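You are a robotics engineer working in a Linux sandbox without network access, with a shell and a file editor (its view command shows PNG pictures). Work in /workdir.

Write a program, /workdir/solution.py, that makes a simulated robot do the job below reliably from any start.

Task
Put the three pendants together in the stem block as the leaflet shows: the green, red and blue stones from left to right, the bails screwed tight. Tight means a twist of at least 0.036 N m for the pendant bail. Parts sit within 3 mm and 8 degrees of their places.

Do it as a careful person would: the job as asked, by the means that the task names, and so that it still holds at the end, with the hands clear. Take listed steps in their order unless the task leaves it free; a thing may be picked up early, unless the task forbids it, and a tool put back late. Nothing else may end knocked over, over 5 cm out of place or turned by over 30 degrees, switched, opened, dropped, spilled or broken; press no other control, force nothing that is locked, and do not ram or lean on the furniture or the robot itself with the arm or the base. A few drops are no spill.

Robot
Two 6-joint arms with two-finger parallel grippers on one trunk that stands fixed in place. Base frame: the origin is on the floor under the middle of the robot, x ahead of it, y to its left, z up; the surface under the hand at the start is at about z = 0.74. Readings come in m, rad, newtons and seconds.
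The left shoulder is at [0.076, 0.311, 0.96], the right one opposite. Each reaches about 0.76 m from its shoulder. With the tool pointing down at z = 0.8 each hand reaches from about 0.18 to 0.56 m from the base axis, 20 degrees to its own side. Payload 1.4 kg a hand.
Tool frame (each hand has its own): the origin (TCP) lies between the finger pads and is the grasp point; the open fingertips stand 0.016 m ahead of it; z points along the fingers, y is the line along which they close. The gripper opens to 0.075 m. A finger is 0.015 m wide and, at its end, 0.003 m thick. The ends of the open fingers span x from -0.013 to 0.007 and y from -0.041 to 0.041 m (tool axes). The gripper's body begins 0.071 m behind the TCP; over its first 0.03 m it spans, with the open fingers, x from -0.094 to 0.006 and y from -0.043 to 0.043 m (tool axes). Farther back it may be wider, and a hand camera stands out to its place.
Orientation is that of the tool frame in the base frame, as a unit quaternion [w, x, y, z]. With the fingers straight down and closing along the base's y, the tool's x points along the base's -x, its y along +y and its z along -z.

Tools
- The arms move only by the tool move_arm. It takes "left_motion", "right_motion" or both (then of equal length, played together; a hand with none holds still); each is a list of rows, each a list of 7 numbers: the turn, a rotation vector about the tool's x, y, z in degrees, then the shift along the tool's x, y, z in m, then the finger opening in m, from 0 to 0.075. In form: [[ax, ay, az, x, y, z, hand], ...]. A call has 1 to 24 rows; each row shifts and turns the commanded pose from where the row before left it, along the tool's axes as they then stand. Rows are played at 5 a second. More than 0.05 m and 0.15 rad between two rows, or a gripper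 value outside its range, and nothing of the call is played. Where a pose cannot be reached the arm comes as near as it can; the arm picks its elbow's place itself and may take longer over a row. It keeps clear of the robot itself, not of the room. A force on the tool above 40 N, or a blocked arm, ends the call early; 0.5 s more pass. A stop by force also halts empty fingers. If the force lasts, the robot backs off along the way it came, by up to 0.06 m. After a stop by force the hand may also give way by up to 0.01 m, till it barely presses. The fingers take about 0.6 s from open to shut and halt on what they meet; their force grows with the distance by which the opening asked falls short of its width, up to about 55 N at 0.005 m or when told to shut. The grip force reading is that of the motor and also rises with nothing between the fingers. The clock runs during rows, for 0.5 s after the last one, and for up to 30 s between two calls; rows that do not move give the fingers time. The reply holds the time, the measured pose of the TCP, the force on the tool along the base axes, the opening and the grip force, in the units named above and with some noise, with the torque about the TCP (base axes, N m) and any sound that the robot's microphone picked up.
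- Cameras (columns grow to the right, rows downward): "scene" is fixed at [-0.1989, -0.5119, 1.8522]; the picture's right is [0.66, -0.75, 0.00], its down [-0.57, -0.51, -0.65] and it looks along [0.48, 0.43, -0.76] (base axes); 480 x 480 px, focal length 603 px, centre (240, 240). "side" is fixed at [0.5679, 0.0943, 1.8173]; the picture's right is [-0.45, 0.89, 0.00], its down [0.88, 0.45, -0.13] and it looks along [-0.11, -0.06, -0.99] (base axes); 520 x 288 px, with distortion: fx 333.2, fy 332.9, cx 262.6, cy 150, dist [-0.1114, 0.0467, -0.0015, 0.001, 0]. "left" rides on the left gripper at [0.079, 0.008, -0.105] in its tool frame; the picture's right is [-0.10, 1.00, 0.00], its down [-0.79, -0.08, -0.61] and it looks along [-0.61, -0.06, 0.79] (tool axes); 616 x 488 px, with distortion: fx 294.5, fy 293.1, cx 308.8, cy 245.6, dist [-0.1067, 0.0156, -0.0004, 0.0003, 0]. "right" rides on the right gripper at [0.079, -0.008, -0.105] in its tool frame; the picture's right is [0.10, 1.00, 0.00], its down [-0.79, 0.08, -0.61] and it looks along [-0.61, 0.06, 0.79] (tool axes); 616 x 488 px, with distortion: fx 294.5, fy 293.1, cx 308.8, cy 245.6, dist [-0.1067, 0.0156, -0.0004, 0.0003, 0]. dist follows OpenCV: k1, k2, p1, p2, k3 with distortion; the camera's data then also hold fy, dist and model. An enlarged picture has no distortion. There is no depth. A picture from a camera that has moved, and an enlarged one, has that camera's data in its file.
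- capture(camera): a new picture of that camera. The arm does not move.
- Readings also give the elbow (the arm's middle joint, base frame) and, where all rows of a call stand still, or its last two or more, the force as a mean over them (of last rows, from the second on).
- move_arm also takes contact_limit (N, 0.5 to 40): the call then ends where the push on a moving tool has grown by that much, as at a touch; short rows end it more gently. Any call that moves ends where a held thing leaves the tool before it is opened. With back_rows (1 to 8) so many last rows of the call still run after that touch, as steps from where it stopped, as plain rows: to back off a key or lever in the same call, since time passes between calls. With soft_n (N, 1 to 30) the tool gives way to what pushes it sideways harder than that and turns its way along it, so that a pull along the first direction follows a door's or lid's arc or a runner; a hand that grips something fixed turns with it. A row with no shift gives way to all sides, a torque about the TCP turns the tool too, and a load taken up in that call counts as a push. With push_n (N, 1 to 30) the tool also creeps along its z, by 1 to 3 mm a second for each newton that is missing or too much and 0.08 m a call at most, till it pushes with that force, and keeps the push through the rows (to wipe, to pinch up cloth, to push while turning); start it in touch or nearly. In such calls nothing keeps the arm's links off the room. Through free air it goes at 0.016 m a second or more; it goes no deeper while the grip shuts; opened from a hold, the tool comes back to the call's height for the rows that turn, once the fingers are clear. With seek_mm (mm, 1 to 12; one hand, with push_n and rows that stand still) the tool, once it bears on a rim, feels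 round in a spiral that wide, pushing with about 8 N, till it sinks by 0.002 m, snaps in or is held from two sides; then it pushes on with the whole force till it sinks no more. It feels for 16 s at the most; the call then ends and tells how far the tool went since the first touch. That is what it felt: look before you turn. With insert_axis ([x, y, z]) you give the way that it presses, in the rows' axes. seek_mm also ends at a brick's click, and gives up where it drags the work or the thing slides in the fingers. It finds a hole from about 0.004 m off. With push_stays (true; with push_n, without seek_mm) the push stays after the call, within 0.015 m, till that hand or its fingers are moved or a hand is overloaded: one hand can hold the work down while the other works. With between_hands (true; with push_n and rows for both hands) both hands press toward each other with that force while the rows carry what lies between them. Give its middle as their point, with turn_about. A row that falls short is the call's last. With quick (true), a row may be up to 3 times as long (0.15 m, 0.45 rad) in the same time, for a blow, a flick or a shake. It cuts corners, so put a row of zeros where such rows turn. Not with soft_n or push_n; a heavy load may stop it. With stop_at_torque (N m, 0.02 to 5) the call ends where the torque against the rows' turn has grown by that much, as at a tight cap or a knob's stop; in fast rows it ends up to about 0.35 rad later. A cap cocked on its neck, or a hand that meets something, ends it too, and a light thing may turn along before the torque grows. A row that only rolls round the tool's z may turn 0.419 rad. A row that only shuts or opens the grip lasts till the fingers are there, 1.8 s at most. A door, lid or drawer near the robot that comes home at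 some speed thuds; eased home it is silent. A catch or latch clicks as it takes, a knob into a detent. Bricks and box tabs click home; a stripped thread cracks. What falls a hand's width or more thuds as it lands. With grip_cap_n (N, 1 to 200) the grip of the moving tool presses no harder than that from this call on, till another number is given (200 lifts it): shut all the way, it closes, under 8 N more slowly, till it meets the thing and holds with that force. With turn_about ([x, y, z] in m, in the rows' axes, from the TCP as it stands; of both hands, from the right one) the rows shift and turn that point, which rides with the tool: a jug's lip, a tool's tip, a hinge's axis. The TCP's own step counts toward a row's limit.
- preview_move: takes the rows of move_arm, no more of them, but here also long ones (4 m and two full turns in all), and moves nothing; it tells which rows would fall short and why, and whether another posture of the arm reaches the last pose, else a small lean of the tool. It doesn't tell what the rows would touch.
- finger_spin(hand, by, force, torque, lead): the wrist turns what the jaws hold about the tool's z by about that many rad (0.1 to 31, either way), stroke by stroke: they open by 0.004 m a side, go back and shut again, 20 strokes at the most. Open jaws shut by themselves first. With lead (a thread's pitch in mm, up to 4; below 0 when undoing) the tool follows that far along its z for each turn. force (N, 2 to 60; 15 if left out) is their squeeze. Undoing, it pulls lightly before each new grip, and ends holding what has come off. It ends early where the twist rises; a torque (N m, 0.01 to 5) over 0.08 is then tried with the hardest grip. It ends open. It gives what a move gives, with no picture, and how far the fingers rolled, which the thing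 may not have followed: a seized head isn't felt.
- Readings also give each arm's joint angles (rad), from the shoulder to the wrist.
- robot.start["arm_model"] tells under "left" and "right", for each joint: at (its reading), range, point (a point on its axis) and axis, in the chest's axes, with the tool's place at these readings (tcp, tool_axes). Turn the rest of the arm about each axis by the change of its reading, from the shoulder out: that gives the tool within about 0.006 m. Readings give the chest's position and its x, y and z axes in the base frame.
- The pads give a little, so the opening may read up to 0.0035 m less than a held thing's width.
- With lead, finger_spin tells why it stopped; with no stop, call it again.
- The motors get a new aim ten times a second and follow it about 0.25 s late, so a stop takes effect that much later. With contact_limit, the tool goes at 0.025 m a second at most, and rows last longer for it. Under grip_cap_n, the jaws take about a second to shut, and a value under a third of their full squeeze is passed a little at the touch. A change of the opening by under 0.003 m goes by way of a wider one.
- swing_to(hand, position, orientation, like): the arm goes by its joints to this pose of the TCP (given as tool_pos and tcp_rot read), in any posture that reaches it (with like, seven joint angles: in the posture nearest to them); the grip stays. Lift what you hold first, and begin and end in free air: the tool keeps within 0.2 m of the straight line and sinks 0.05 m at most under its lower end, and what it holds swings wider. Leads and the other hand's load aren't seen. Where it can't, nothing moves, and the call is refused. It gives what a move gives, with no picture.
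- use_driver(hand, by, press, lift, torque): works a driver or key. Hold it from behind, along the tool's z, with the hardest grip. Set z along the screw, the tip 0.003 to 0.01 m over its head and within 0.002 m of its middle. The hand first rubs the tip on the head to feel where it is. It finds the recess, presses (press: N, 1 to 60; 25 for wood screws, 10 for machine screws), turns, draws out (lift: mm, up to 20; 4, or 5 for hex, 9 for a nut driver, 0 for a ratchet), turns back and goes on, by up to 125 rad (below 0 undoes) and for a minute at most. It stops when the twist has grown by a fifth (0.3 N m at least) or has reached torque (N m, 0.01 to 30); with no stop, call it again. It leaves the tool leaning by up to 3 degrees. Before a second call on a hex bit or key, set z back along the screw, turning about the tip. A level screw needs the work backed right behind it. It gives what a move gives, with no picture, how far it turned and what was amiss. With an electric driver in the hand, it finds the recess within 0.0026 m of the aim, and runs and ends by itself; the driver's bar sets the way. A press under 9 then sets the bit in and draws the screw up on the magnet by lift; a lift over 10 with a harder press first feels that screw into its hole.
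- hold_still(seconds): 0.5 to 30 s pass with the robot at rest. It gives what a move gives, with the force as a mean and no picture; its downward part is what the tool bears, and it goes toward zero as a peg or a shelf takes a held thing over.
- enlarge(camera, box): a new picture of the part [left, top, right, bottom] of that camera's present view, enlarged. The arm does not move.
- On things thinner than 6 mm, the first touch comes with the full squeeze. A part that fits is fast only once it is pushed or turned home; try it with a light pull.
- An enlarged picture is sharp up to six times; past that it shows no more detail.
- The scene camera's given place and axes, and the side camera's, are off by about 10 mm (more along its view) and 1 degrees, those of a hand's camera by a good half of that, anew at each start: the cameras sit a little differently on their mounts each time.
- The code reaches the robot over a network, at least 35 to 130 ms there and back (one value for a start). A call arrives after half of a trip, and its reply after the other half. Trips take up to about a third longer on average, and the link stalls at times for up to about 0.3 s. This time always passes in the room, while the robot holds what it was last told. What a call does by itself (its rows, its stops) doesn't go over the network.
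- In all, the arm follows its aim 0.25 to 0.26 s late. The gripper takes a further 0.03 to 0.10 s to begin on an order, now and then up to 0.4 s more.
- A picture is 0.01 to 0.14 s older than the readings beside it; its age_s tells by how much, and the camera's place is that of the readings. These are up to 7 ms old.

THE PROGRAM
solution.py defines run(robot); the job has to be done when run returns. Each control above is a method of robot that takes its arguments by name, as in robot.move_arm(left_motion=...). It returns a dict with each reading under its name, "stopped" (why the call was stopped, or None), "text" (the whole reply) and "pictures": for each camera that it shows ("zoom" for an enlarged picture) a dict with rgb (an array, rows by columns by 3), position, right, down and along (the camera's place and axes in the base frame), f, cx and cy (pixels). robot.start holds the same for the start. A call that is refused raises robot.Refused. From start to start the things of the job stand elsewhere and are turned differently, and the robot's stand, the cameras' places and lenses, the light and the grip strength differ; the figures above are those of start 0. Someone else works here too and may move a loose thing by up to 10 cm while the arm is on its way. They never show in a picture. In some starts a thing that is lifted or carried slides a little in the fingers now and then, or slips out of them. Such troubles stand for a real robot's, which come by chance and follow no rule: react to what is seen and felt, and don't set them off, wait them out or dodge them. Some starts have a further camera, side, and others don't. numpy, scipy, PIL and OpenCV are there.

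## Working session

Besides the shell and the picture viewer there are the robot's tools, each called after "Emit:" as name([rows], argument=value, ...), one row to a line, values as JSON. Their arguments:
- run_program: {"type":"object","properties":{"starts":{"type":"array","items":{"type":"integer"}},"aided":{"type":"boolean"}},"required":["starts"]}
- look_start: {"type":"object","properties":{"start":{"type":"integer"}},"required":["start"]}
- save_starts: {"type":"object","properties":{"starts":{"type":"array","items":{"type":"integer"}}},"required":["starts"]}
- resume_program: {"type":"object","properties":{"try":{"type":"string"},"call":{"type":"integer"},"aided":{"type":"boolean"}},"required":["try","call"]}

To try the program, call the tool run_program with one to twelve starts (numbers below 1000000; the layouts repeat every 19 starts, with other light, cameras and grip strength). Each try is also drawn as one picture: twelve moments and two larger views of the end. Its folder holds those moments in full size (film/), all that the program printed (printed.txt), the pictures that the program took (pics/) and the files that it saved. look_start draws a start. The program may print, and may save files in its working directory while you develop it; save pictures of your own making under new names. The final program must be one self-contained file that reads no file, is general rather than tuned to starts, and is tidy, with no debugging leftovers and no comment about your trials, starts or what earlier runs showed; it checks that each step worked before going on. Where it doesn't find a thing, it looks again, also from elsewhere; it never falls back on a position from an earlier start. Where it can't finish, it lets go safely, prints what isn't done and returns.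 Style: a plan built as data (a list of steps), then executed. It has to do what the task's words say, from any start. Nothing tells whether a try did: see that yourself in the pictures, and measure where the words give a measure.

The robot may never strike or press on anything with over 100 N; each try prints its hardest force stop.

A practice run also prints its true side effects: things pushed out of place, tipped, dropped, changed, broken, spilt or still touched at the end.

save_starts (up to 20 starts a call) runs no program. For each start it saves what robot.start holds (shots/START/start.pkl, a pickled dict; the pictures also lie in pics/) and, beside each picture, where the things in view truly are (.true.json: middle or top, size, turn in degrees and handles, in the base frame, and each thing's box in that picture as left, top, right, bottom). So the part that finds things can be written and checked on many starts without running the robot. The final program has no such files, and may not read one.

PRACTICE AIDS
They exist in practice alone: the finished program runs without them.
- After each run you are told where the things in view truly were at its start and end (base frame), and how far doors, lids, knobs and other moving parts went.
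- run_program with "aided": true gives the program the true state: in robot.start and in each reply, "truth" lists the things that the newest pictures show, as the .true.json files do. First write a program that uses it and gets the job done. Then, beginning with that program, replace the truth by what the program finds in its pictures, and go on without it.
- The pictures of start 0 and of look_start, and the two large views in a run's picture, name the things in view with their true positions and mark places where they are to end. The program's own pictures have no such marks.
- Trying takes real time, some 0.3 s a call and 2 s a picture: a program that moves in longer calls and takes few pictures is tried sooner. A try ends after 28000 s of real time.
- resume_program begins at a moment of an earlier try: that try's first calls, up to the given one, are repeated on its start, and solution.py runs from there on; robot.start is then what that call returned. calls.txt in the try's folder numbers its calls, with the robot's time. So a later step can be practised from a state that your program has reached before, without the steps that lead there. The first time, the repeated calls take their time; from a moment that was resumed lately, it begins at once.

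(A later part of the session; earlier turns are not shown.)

```bash
cd /workdir && ls && wc -l src/* && cat tmp/xt.py && cat tools/build.py && cat tools/wrap.py
```

```text
old
pics
runs
shots
show_green_stone_0.pkl
show_green_stone_45.pkl
show_left_bail_0.pkl
show_left_bail_45.pkl
show_left_lower_dome_0.pkl
show_left_lower_dome_45.pkl
show_left_stem_0.pkl
show_left_stem_45.pkl
show_left_upper_dome_0.pkl
show_left_upper_dome_45.pkl
solution.py
src
start0
tmp
tools
  141 src/10_geom.py
  106 src/20_shapes.py
  178 src/30_vision.py
  112 src/40_belief.py
  270 src/50_scene.py
  203 src/60_arm.py
  164 src/70_plan.py
  431 src/80_job.py
   44 src/90_run.py
 1649 total

_g = Arm.glide
def glide_t(s, *goals, **k):
    f = sys._getframe(1)
    if f.f_code.co_name == "screw" and k.get("free") is False and (f.f_locals["_"] in (3, 7) or f.f_locals["_"] > 10 and f.f_locals["slips"]):
        limit = (.05, .08, .12)[f.f_locals["part"].slot]; q = s.reading.joints[5]
        try: _g(s, *goals, stop_at_torque=limit, **k); log("TORQUE", f.f_locals["_"], limit, "no stop")
        except Trouble: log("TORQUE", f.f_locals["_"], limit, "STOP after", round((s.reading.joints[5] - q) / DEG), REPLIES[-1][2][s.side + "_torque"])
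        except s.robot.Refused: _g(s, *goals, **k)
        return
    return _g(s, *goals, **k)
Arm.glide = glide_t
import glob,sys
a=dict(x.split('=',1) for x in sys.argv[1:] if '=' in x)
s=''.join(open(f).read() for f in sorted(glob.glob('/workdir/src/*.py')))
if 'final' not in sys.argv:
    s+=f"\n\nRESUME = {a.get('resume')!r}\nSTEPS = {a.get('steps')}\nCAP = {a.get('cap',3200)}\n"+open('/workdir/tools/wrap.py').read()
    if 'extra' in a: s+=open(a['extra']).read()
compile(s,'solution.py','exec');open('/workdir/solution.py','w').write(s);print(len(s.split('\n')),'lines')


# ======== development wrapper
import pickle, traceback, sys
np.set_printoptions(precision=1, suppress=True, linewidth=220)
TXT, REPLIES, HOOK = [], [], {}
def log(*a): TXT.append(f"{len(REPLIES)+OFFSET:4d} " + " ".join(str(x) for x in a))
def mm(v): return (np.asarray(v) * 1e3).round(1)
class Recorder:
    def __init__(s, robot): s._r = robot; s.start = robot.start; s.Refused = robot.Refused
    def __getattr__(s, n):
        def call(**k):
            try: r = getattr(s._r, n)(**k)
            except s.Refused as e: log("REFUSED", n, e); raise
            q = dict(r); q["pictures"] = {c: {a: b for a, b in p.items() if a != "rgb"} for c, p in r.get("pictures", {}).items()}
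            REPLIES.append((n, k, q))
            t = r.get("text", "")
            if r.get("t", 0) > CAP: log("TROUBLE time cap"); raise SystemExit
            if n not in ("move_arm", "enlarge", "swing_to") or r.get("stopped") or "sound" in t.lower():
                log("!!", n, r.get("stopped"), " | ".join(l for l in t.split("\n") if not l.startswith(("left_", "right_", "chest"))))
            return r
        return call
def patch(cls, name, after=None, before=None):
    f = getattr(cls, name)
    def g(*a, **k):
        if before: before(*a, **k)
        r = f(*a, **k)
        if after: after(r, *a, **k)
        return r
    setattr(cls, name, g)
def tiltof(T): return round(np.arccos(np.clip(T[2, 2], -1, 1)) / DEG, 1)
_match = Scene.match
def match(s, view, name):
    exp = s.expect(name, s.camera(view))[0]; f = _match(s, view, name)
    if sys._getframe(2).f_code.co_name == "enter" and sys._getframe(3).f_code.co_name == "merit": return f
    if f is not None and sys._getframe(1).f_code.co_name == "see":
        R = s.frame(s.camera(view))[:3, :3]; g = gap(f.frame, exp)
        log(f"    fit {name}: sup {f.support:.2f} sur {f.surprise:.1f} d", mm(R @ g[:3]), (R @ g[3:] / DEG).round(1), "" if f.merit >= .5 else "REJ")
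        if "fit" in HOOK: HOOK["fit"](s, view, name, exp, f)
    elif f is None and name not in s.slabs() and sys._getframe(1).f_code.co_name == "see": log(f"    fit {name}: none")
    return f
Scene.match = match
def _glide(r, s, *goals, **k):
    goal = goals[-1]; focus = sys._getframe(2).f_locals.get("focus", PINCH)
    log(f"  glide {s.side[0]} miss", mm(s.miss(goal, focus)), (gap(goal, s.frame())[3:] / DEG).round(1), "z", mm(carry(s.frame(), focus)[2] - TABLE), "lead", mm(s.command - s.reading.joints).round().astype(int), "F", REPLIES[-1][2].get(s.side + "_force"), "Tz", REPLIES[-1][2].get(s.side + "_torque")[2], "w", mm(s.reading.opening))
patch(Arm, "glide", _glide)
def _follow(r, s, *a, **k):
    f = sys._getframe(2)
    if f.f_code.co_name == "approach":
        goal, focus = f.f_locals["goal"], f.f_locals["focus"]
        log(f"  stroke {s.side[0]} miss", mm(s.miss(goal, focus)), (gap(goal, s.frame())[3:] / DEG).round(1), "lead", mm(s.command - s.reading.joints).round().astype(int), "q3", s.reading.joints[2].round(2))
patch(Arm, "follow", _follow)
def _play(r, s, *a, **k):
    f = sys._getframe(2)
    if f.f_code.co_name == "sink": log("  sink", mm(f.f_locals["drop"]), "went", -mm(s.miss(f.f_locals["start"])), "F", REPLIES[-1][2].get(s.side + "_force"))
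patch(Arm, "play", _play)
def _held(r, s, *others):
    f = sys._getframe(2)
    if f.f_code.co_name != "insert": f = f.f_back
    arm = s.held[0]
    if f.f_code.co_name == "insert": log("   mouth off", -mm(arm.miss(*f.f_locals["goal"](0))), (gap(f.f_locals["goal"](0)[0], arm.frame())[3:] / DEG).round(1), *true_error(s))
def true_error(s):
    T = REPLIES[-1][2].get("truth")
    if not T: return ()
    T = T if isinstance(T, list) else T.get("things", T)
    part = s.held[1]; p = s.scene.frame(part.name)[:3, 3]; b = carry(s.scene.frame("block"), .01 * Z)
    own = [t for t in T if part.name.split()[-1] in t["name"] and "block" not in t["name"]]; blk = [np.array(t["centre"]) for t in T if "block" in t["name"]]
    if not own or not blk: return ()
    t = min(own, key=lambda t: norm(t["centre"] - blk[0] - (p - b)))
    return "true-believed", mm(t["centre"] - blk[0] - (p - b)), "tilt", t["tilt"], "stems", [t["tilt"] for t in T if t["name"] == "pendant stem" and norm(t["centre"] - blk[0]) < .09]
patch(Job, "check_held", _held)
patch(Job, "recover", None, lambda s: log("RECOVER"))
patch(Job, "set_down", None, lambda s: log("SETDOWN"))
patch(Arm, "travel", lambda r, s, goal, **k: log(f"  travel {s.side[0]}", mm(goal[:3, 3]), "tilt", round(180 - tiltof(goal)), "miss", mm(s.miss(goal)), "w", mm(s.reading.opening)))
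patch(Arm, "grip", lambda r, s, *a, **k: log(f"  grip {s.side[0]}", a, "->", mm(s.reading.opening), REPLIES[-1][2].get(s.side + "_grip_force")))
def _put(r, s, name, v, dev, parent=None):
    if isinstance(name, str) and isinstance(parent, tuple) and sys._getframe(2).f_code.co_name == "pick": log(f"   = {name} before", mm(v[:3, 3]), "axis", (np.arcsin(v[:2, 2]) / DEG).round(1), "yaw", round(yaw_of(v) / DEG, 1))
patch(Belief, "put", _put)
def _obs(r, s, arm, *names, **k):
    for n in names[:1]:
        if n in s.scene.shapes:
            v = s.scene.values[n]; log(f"   = {n} in {s.scene.parents[n]}", mm(v[:3, 3]), "axis", (np.arcsin(v[:2, 2]) / DEG).round(1), "yaw", round(yaw_of(v) / DEG, 1))
    if sys._getframe(2).f_code.co_name == "has_taken": v = sys._getframe(2).f_locals; log("   PULL", mm(-arm.miss(v["low"])), mm(gap(s.scene.frame(names[1]), v["resting"])[:3]), names[1] in r)
patch(Job, "observe", _obs)
patch(Job, "identify", lambda r, s, part, place: log("identify", part.name, mm(place), r, *((mm(s.scene.frame(part.name)[:3, 3]), tiltof(s.scene.frame(part.name))) if r else ())))
patch(Scene, "discover", lambda r, s, views, n, *a: log("   = discover", n, r, *((mm(s.values[n][:3, 3]), "tilt", tiltof(s.frame(n)), "yaw", round(yaw_of(s.frame(n)) / DEG)) if r else ())))
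_init = Trouble.__init__
def tinit(s, *a): log("TROUBLE", *a); _init(s, *a)
Trouble.__init__ = tinit
class Saver(pickle.Pickler):
    def persistent_id(s, o):
        if isinstance(o, Recorder): return ("robot",)
        if isinstance(o, View): return ("view",)
        if isinstance(o, Part): return ("part", o.name)
        if isinstance(o, type) and globals().get(o.__name__) is o: return ("class", o.__name__)
        if isinstance(o, Shape): return ("shape", [k for k, v in SHAPES.items() if v is o][0])
SHAPES = dict(BOARDS, block=BLOCK, **{p.name: p.kind.shape for p in PARTS})
def load_state(path, robot):
    class Loader(pickle.Unpickler):
        def persistent_load(s, i):
            return robot if i[0] == "robot" else None if i[0] == "view" else globals()[i[1]] if i[0] == "class" else SHAPES[i[1]] if i[0] == "shape" else [p for p in PARTS if p.name == i[1]][0]
    return Loader(open(path, "rb")).load()
_run, OFFSET = run, 0
def run(robot):
    global OFFSET, Job
    rec = Recorder(robot); first = 0
    if RESUME:
        OFFSET, first, start, job = load_state(RESUME, rec); rec.start = start
        J = Job; Job = lambda robot: job
    def wrapped_step(k, title, step):
        def f(job, *a):
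            global Job
            if RESUME: Job = J
            log("STEP", k, title, "t", next((r[2]["t"] for r in REPLIES[::-1] if "t" in r[2]), 0))
            start = dict(rec.start, pictures={c: dict(p, rgb=np.zeros((*p["rgb"].shape[:2], 0))) for c, p in rec.start["pictures"].items()})
            if "fit" not in HOOK: Saver(open(f"state{k:02d}_{len(REPLIES) + OFFSET}.pkl", "wb")).dump((len(REPLIES) + OFFSET, k, start, job))
            return step(job, *a)
        return f
    PLAN[:] = [(t, wrapped_step(k, t, f), *a) for k, (t, f, *a) in enumerate(PLAN) if k >= first and (STEPS is None or k in STEPS)]
    t0 = time.process_time()
    try: _run(rec)
    except SystemExit: pass
    except Exception: log(traceback.format_exc()); print(traceback.format_exc()[-600:])
    finally:
        log("END cpu", round(time.process_time() - t0))
        if "fit" not in HOOK:
            open("log.txt", "w").write("\n".join(TXT) + "\n"); pickle.dump((robot.start, REPLIES), open("log.pkl", "wb"))
            for l in [l for l in TXT if "TROUBLE" in l][:6]: print(l[:110])
```

```bash
cd /workdir && cat src/80_job.py src/90_run.py
```

```text
# ---------------------------------------------------------------- the steps of the job

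@dataclass(frozen=True)
class Part:
    name: str
    kind: Kind
    slot: int             # which socket it belongs to
    label: str = "metal"  # its colour
    home: tuple = None    # the board on which it is laid out, and its row and height there in mm


# Places to look at, for the left arm: x, y, distance, and the hand's tilt, lean and roll.
LOOKOUTS = [(.53, .28, .32, 25, 0, 0), (.53, .27, .2, 10, 25, 70), (.44, .25, .12, 0, 0, 0), (.53, .27, .2, 30, -25, -70),
            (.64, .3, .25, 35, 0, 0), (.6, .04, .25, 40, 0, 0), (.48, .02, .3, 30, 0, 0), (.46, .05, .18, 20, -20, 60),
            (.44, .06, .17, 20, 15, -60), (.34, .05, .24, 12, 0, 0)]


GRASPED, SLID = spread((.7, .4, .5), (2, 3, 1)), spread((2, .3, 3), (1.5, 7, 1.5))
SEATED, SHIFTED = spread((.3, .3, .25), (.5, .5, 2.5)), spread((2, 2, .5), (3, 3, 3))
TRIES = np.array([(0, 0), (0, 0), (1, 0), (-1, 0), (0, 1), (0, -1), (2, 0), (-2, 0)]) * MM


def laid_out(part):
    """A part's pose on its board, its deviations, and the board."""
    board, row, height = part.home
    return level_pose(SLOTS[part.slot] * MM, row * MM, height * MM), spread((.8, .8, .3), 1.5), board


def lookout(side, x, y, distance, tilt, lean, roll):
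    sign = SIDES[side]
    place = np.array([x, sign * y, TABLE + .01])
    axes = hand_axes(bearing(side, place), tilt * DEG, sign * lean * DEG, sign * roll * DEG)
    return pose(place - distance * axes[:, 2], axes)


def vantage(arm, place, height, lean=0, roll=0):
    """A pose from which a hand looks at a place."""
    for tilt in range(15, 55, 5):
        axes = hand_axes(bearing(arm.side, place), tilt * DEG, lean * DEG, roll * DEG)
        tool = pose(place + axes[:, 2] * (TABLE + height - place[2]) / axes[2, 2], axes)
        if arm.joints_for(tool, .05) is not None:
            break
    return tool


class Job:
    def __init__(self, robot):
        self.robot, self.scene = robot, Scene()
        self.arms = [Arm(robot, self.scene, side) for side in SIDES]
        self.views, self.mounted = [], []
        self.held = self.grasped = None  # the arm and the part in its hand, and the part's pose in that hand

    def use(self, arm):
        """Get the other arm out of the way."""
        for other in self.arms:
            if other is not arm:
                other.park()
        return arm

    def arm_for(self, place):
        return self.use(max(self.arms, key=lambda arm: SIDES[arm.side] * place[1] - .08 * arm.parked))

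    def observe(self, arm, name, *landmarks, margin=.025):
        """Look at a thing and what is round it; gives the names of those that are there."""
        scene = self.scene
        view = arm.look(np.concatenate([scene.points(thing) for thing in (name, *landmarks) if thing == name or thing not in SLABS]), margin)
        plays = {name: SLID if scene.parents[name] == arm.tool else SHIFTED}
        return {thing for thing in dict.fromkeys((name, *landmarks, *scene.slabs())) if scene.see(view, thing, plays.get(thing))}

    def lose(self, part, where):
        self.scene.forget(part.name)
        raise Trouble(f"the {part.name} is not {where}")

    # ---- finding things

    def survey(self):
        """Find the boards and the block, and learn the arms' errors from seeing them from many sides."""
        scene, fingers, self.views = self.scene, [], []
        for arm in self.arms:
            arm.park()
        for arm in self.arms:
            self.use(arm).swing(pose((.26, .3 * SIDES[arm.side], .84), hand_axes(0, -20 * DEG)))
            fingers.append(arm.look(carry(arm.frame(), box(10, 90, -25, 16)), .015))
            if not scene.see_fingers(fingers[-1]):
                raise Trouble(f"the {arm.side} camera does not show the fingers")
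            for aim in LOOKOUTS:
                arm.swing(lookout(arm.side, *aim))
                self.views.append(arm.look())
        for side in SIDES:
            own = [view for view in self.views if view.side == side]
            scene.find_slab(own[:1], f"{side} board")
            for view in own:
                scene.see(view, f"{side} board")
        scene.doubt_arms()
        for view in fingers:
            scene.see_fingers(view)
        merits = dict.fromkeys(SLABS, 0)
        for name in SLABS:
            scene.find_slab(self.views, name)
        for view in self.views:
            for name in sorted(SLABS, key=lambda name: name != f"{view.side} board"):
                merits[name] += scene.see(view, name)
        if min(merits.values()) < 3:
            raise Trouble(f"the {min(merits, key=merits.get)} is not to be seen")
        if sum(scene.plate_vote(view) for view in self.views) < 0:
            scene.values["block"] = scene.values["block"] @ level_pose(0, 0, 0, np.pi)

    def take_stock(self, parts):
        for part in parts:
            if part.home:
                self.scene.add(part.name, part.kind.shape, *laid_out(part))
        self.find([part for part in parts if part.name not in self.scene.shapes])

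    def sweep(self):
        for arm in self.arms:
            for aim in LOOKOUTS:
                self.use(arm).travel(lookout(arm.side, *aim))
                yield arm.look()

    def find(self, parts):
        """Find loose parts in the latest views, and else in new ones from all round."""
        missing, tried = list(parts), []
        for view in itertools.chain(self.views, self.sweep()):
            for label, place, area in self.scene.blobs(view):
                alike = [part for part in missing if part.label == label and part.kind.area[0] < area / MM ** 2 < part.kind.area[1]]
                if alike and all(norm(place - other) > .015 for other in tried) and (label != "metal" or place[0] < LEAFLET_FOOT):
                    if self.identify(alike[0], place):
                        missing.remove(alike[0])
                    else:
                        tried.append(place)
            if not missing:
                return
        raise Trouble("not found: " + ", ".join(part.name for part in missing))

    def identify(self, part, place):
        """Look closely at a place from two sides, and enter the part in the scene if it lies there."""
        scene, arm, views = self.scene, self.arm_for(place), []
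        first = 1 if arm.reading.joints[5] > 0 else -1
        for sign in (first, -first):
            arm.travel(vantage(arm, place, .105, 10 * sign, 55 * sign))
            views.append(arm.look(place[None], .05))
            for name in scene.slabs():
                scene.see(views[-1], name)
        seeds = [laid_out(part)] if part.home else []
        if part.name in scene.values and self.in_place(part):
            seeds.append((inverse(scene.frame(self.bearer(part))) @ scene.frame(part.name), SHIFTED, self.bearer(part)))
        if scene.discover(views, part.name, part.kind, seeds):
            return True
        for order in (views, views[::-1]):
            spots = [spot for label, spot, area in scene.blobs(order[0]) if label == part.label and area > part.kind.area[0] * MM ** 2]
            for spot in sorted(spots, key=lambda spot: norm(spot - place))[:1]:
                if scene.discover(order, part.name, part.kind, scene.resting_poses(order[0], part.kind, spot)):
                    return True
        return False

    # ---- the block

    def bring_block(self, leeway):
        """Slide the block to where both hands can work over it, with its plate towards the robot."""
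        scene = self.scene
        for _ in range(8):
            if (np.abs(gap(BENCH, scene.frame("block"))) < leeway).all() or len(route := drag_route(scene)) < 3:
                return
            arm, hold, count = block_grasp(scene, self.arms, route)
            self.use(arm).opening = 70 * MM
            arm.travel(raised(route[0] @ hold, HOVER))
            for height in (.02, 0):
                if "block" not in self.observe(arm, "block", margin=0):
                    raise Trouble("the block is not where it was")
                arm.glide(raised(scene.frame("block") @ hold, height))
            arm.grip(0)
            scene.hang("block", arm.tool, spread(1, .5))
            try:
                for frame in route[1:count] + 2 * [route[count - 1]]:
                    if abs(arm.reading.opening - 53 * MM) > 6 * MM:
                        raise Trouble("the block is not in the fingers")
                    goal = frame @ inverse(scene.values["block"])
                    aim = arm.joints_near(raised(goal, np.clip(MM - arm.miss(goal)[2], 0, 5 * MM)))  # never bear down on it
                    arm.play([aim + np.clip(.8 * (arm.command - arm.reading.joints), -.08, .08)], pace=.012, rest=0)
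            finally:
                here = scene.frame("block")
                scene.hang("block", None, spread((8, 8, 0), (0, 0, 6)), level_pose(*here[:2, 3], TABLE, yaw_of(here)))
            arm.grip(70 * MM)
            arm.lift(.09, pace=.02)
            if "block" not in self.observe(arm, "block"):
                raise Trouble("the block is not where it was let go")
        raise Trouble("the block does not get to its place")

    # ---- the parts

    def seat(self, part):
        """Where a part belongs, as things stand."""
        if part.kind is STEM:
            return self.scene.frame("block") @ level_pose(SLOTS[part.slot] * MM, 0, STEM.seat)
        return self.scene.frame(self.bearer(part)) @ level_pose(0, 0, part.kind.seat - STEM.seat)

    def in_place(self, part):
        return norm(gap(self.seat(part), self.scene.frame(part.name))[:3]) < 3 * MM

    def stack(self, part):
        """The parts under a part in its pendant."""
        return [other.name for other in self.mounted if other.slot == part.slot and other != part]

    def bearer(self, part):
        return (*self.stack(part), "block")[0]

    def landmark(self, part):
        """What shows best where a part's pin or socket is."""
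        return ["block", *(other.name for other in self.mounted if other.slot == part.slot and other != part and other.kind is not STONE)][-1]

    def endings(self, part, slant):
        """The two ways to get rid of a part again: seating it, and setting it down."""
        return (seating(self.scene.room(part.name, *self.stack(part)), part.kind, self.seat(part), slant),
                staging(self.scene, part.name, part.kind))

    def pick(self, part):
        """Take a part so that it can be seated, or failing that, so that it can be set down more handily."""
        scene, name, kind = self.scene, part.name, part.kind
        endings = self.endings(part, 41)
        grasp = best_grasp(scene, self.arms, name, kind, lambda *hold: min(ending(*hold)[0] for ending in endings))
        if grasp is None:
            raise Trouble(f"no hand can take the {name}")
        arm, self.views = self.use(grasp.arm), []

        def goal(height):
            return pose(carry(scene.frame(name), kind.grip * Z) + height * Z) @ grasp.tool

        def check():
            if name not in self.observe(arm, name):
                self.lose(part, "where it was")
        arm.opening = grasp.opening
        arm.travel(goal(HOVER))
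        check()
        arm.glide(goal(.014))
        check()
        for _ in range(3):
            arm.approach(goal(0), tolerance=1.1 * MM)
            arm.hold()
            check()
            if norm(arm.miss(goal(0))) < 1.8 * MM:
                break
        arm.grip(0, kind.squeeze)
        held = right_way_up(kind, inverse(arm.frame()) @ scene.frame(name))
        if kind is STEM:
            face = max((*held[:3, :2].T, *-held[:3, :2].T), key=lambda normal: normal[1])
            held = nudged(held, np.r_[0, 0, 0, np.cross(face, Y)])
        held[1, 3] -= carry(held, kind.grip * Z)[1]
        scene.put(name, held, GRASPED, arm.tool)
        self.held, self.grasped = (arm, part), held
        arm.lift(HOVER)
        self.check_held()

    def check_held(self, *landmarks, **options):
        """Look at the part in the hand; tells whether one of the landmarks shows too."""
        arm, part = self.held
        if not -4 * MM < arm.reading.opening - part.kind.width < 2.5 * MM:
            self.held = None
            self.lose(part, "in the fingers")
        self.scene.put(part.name, self.grasped, GRASPED, arm.tool)
        return bool(self.observe(arm, part.name, *landmarks, **options) & set(landmarks))

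    def release(self, parent, deviations, frame=None):
        (arm, part), self.held = self.held, None
        self.scene.hang(part.name, parent, deviations, frame)
        arm.grip(part.kind.width + 12 * MM)
        arm.lift(HOVER)

    def set_down(self):
        """Put the part in the hand on a free spot of the table."""
        scene, (arm, part) = self.scene, self.held
        ending = staging(scene, part.name, part.kind)
        arm.travel(raised(ending(arm, scene.values[part.name])[1], HOVER))
        self.check_held()
        goal = ending(arm, scene.values[part.name])[1]
        arm.glide(raised(goal, .02), raised(goal, .008))
        arm.sink(1.5 * MM - arm.miss(goal)[2])
        self.release(None, SHIFTED)
        scene.forget(part.name)

    def insert(self, end):
        """Bring the part in the hand down on its pin or into its socket."""
        scene, (arm, part) = self.scene, self.held
        kind, landmark = part.kind, self.landmark(part)
        entry = (BLOCK_TOP if kind is STEM else PIN_TIP) - kind.seat - kind.mouth

        def goal(height, aside=(0, 0)):
            seat, held = self.seat(part), scene.values[part.name]
            yaw = yaw_of(inverse(seat) @ end @ held)
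            yaw -= wrapped(yaw, np.pi / 2) * (kind is STEM)
            tool = seat @ level_pose(0, 0, entry + height, yaw) @ inverse(held)
            return pose(aside[0] * np.cross(tool[:3, 1], Z) + aside[1] * tool[:3, 1]) @ tool, carry(held, kind.mouth * Z)
        arm.travel(goal(.035)[0])
        if not self.check_held(landmark, "block", margin=.07):
            raise Trouble(f"the {landmark} is not where it was")
        for aside in TRIES:
            arm.glide(goal(.012)[0])
            self.check_held(landmark)
            arm.approach(*goal(.003, aside), tolerance=.7 * MM)
            self.check_held(landmark)
            if norm(arm.miss(*goal(.003, aside))[:2]) > .8 * MM:
                arm.approach(*goal(.003, aside), tolerance=.7 * MM)
            arm.sink(-arm.miss(*goal(kind.let_go - entry))[2])
            if self.has_taken(landmark) if kind is BAIL else self.has_sunk((entry + kind.let_go) / 2):
                return
            if kind is STEM:
                arm.wiggle()
                arm.sink(-arm.miss(*goal(kind.let_go - entry))[2])
                if self.has_sunk((entry + kind.let_go) / 2):
                    return
                self.correct_height(arm.miss(*goal(0))[2])
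            arm.lift(max(.003, arm.miss(*goal(.006))[2]))
        raise Trouble(f"the {part.name} does not go in")

    def has_sunk(self, height):
        """Whether the part in the hand is less than some height above its seat, and not beside it."""
        self.check_held()
        part = self.held[1]
        place = (inverse(self.seat(part)) @ self.scene.frame(part.name))[:3, 3]
        return place[2] < height and norm(place[:2]) < 4 * MM

    def correct_height(self, rise):
        """The part in the hand has been felt to be higher than thought, so it is nearer along the line of sight."""
        sight = unit(camera_mount(self.held[0].side)[:3, 3] - self.grasped[:3, 3])
        self.grasped = pose(sight * np.clip(rise / (self.held[0].frame()[2, :3] @ sight), -3 * MM, 3 * MM)) @ self.grasped

    def has_taken(self, dome):
        """Whether the bail in the hand has taken on its thread: the dome under it then follows a light pull."""
        scene, (arm, part) = self.scene, self.held
        low, resting = arm.frame(), scene.frame(dome)
        aside = low[:3, 1] * np.copysign(2 * MM, low[:3, 1] @ gap(scene.frame(part.name), self.seat(part))[:3])
        for lift in (.005, .008):
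            arm.glide(pose(aside + lift * Z) @ low, free=False)
            with scene.supposing():
                scene.loosen(dome, spread((3, 3, 5), 2))
                seen = dome in self.observe(arm, part.name, dome)
                pulled, followed = -arm.miss(low), gap(scene.frame(dome), resting)[:3]
            if seen and pulled[2] > 3.5 * MM and followed @ pulled > .55 * pulled @ pulled:
                arm.glide(raised(low, -MM), free=False)
                return True
        return False

    def mount(self, part):
        """Put a part in its place, setting it down on the way as often as it takes to get a handy grip."""
        scene, name, kind = self.scene, part.name, part.kind
        self.bring_block(spread(50, 25))
        for _ in range(8):
            if name not in scene.shapes and not self.identify(part, np.r_[scene.frame(name)[:2, 3], TABLE + .01]):
                self.find([part])
            if self.in_place(part):
                return self.mounted.append(part)
            self.pick(part)
            arm = self.held[0]
            (cost, end), (detour, _) = (ending(arm, scene.values[name]) for ending in self.endings(part, 46))
            if cost > detour + 3:
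                self.set_down()
                continue
            self.insert(end)
            seat = self.seat(part)
            self.release(self.bearer(part), SEATED, seat @ level_pose(0, 0, 0, yaw_of(inverse(seat) @ scene.frame(name))))
            if name not in self.observe(arm, name, self.landmark(part)):
                scene.forget(name)
        raise Trouble(f"the {name} does not get to its place")

    def find_bail(self, arm, part):
        """Look at a bail on its stem; gives the angle of its loop."""
        scene, dome = self.scene, self.landmark(part)
        view = arm.look(np.r_[scene.points(part.name), scene.points(dome)], .015)
        scene.see(view, "block")
        scene.see(view, dome, SHIFTED)
        seeds = [(level_pose(0, 0, BAIL.seat - UPPER_DOME.seat + 1.5 * MM, yaw * DEG), spread((1, 1, 2), (2, 2, 12)), dome)
                 for yaw in range(0, 180, 30)]
        if not scene.discover([view], part.name, BAIL, seeds):
            raise Trouble(f"the {part.name} is not on its stem")
        return yaw_of(scene.frame(part.name))

    def screw(self, part):
        """Turn a bail stroke by stroke, till it stays behind while the fingers slip round it."""
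        self.bring_block(spread(50, 25))
        arm = self.arm_for(self.seat(part)[:3, 3])

        def stroke():
            place = carry(self.seat(part), (BAIL.grip + 1.5 * MM) * Z)
            return [pinching(place, hand_axes(bearing(arm.side, place) + turn * DEG)) for turn in np.linspace(70, -70, 11)]
        arm.opening = 30 * MM
        arm.travel(raised(stroke()[0], HOVER))
        self.find_bail(arm, part)
        arm.glide(stroke()[0])
        angle, slips = self.find_bail(arm, part), 0
        for _ in range(32):
            arm.grip(0, BAIL.squeeze)
            arm.glide(*stroke()[1:], free=False, quick=True)
            gripped = abs(arm.reading.opening - BAIL.width) < 2 * MM
            arm.grip(30 * MM)
            arm.glide(*stroke()[-2::-1], quick=True)
            before, angle = angle, self.find_bail(arm, part)
            slips = slips + 1 if gripped and abs(wrapped(angle - before, np.pi)) < 20 * DEG else 0
            if slips == 2:
                return arm.lift(HOVER)
        raise Trouble(f"the {part.name} does not get tight")

    def inspect(self, part):
        """Check that a finished pendant stands upright in its socket, with its bail down."""
        def place():
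            return carry(self.scene.frame("block"), (SLOTS[part.slot] * MM, 0, BAIL.seat))
        arm = self.arm_for(place())
        arm.travel(pinching(place() + HOVER * Z, hand_axes(bearing(arm.side, place()), -15 * DEG)))
        self.find_bail(arm, part)
        if norm((self.scene.frame(part.name)[:3, 3] - place()) * (1, 1, .7)) > 3 * MM:
            raise Trouble(f"the {part.name} is not in its place")

    # ---- after trouble, and at the end

    def rest(self):
        """Empty the hands safely and take them away."""
        if self.held:
            self.set_down()
        for arm in self.arms:
            if not arm.parked:
                arm.grip(min(OPEN, max(arm.opening, arm.reading.opening + 12 * MM)))
                arm.park()

    def recover(self):
        self.rest()
        self.views = list(self.sweep())
        for name in self.scene.slabs():
            if not self.scene.confirm(self.views, name):
                self.scene.find_slab(self.views, name)
                if not self.scene.confirm(self.views, name):
                    raise Trouble(f"the {name} is not to be seen")


# ---------------------------------------------------------------- the plan

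def three(name, kind, home=None):
    return [Part(f"{place} {name}", kind, slot, home=home) for slot, place in enumerate(("left", "middle", "right"))]


PARTS = [*three("stem", STEM, ("left board", 65, 34.7)),
         *three("lower dome", LOWER_DOME, ("left board", 0, 25.6)),
         *[Part(f"{colour} stone", STONE, slot, colour) for slot, colour in enumerate(("green", "red", "blue"))],
         *three("upper dome", UPPER_DOME, ("right board", 40.5, 27)),
         *three("bail", BAIL)]

PLAN = [("look round", Job.survey),
        ("find the parts", Job.take_stock, PARTS),
        ("bring the block near", Job.bring_block, spread(22, 12)),
        *[(f"fit the {part.name}", Job.mount, part) for part in PARTS],
        *[(f"tighten the {part.name}", Job.screw, part) for part in PARTS if part.kind is BAIL],
        *[(f"check the pendant with the {part.name}", Job.inspect, part) for part in PARTS if part.kind is BAIL],
        ("take the hands away", Job.rest)]


def attempt(job, step, arguments):
    """Do a step, taking stock anew after each trouble; gives the last trouble if it never works."""
    for again in range(4):
        try:
            if again:
                job.recover()
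            return step(job, *arguments)
        except (Trouble, job.robot.Refused) as error:
            trouble = error
    return trouble


def run(robot):
    job = Job(robot)
    for number, (_, step, *arguments) in enumerate(PLAN):
        trouble = attempt(job, step, arguments)
        if trouble:
            with contextlib.suppress(Trouble, robot.Refused):
                job.rest()
            print(f"Stopped, since {trouble}. Not done: " + "; ".join(title for title, *_ in PLAN[number:]))
            return
```

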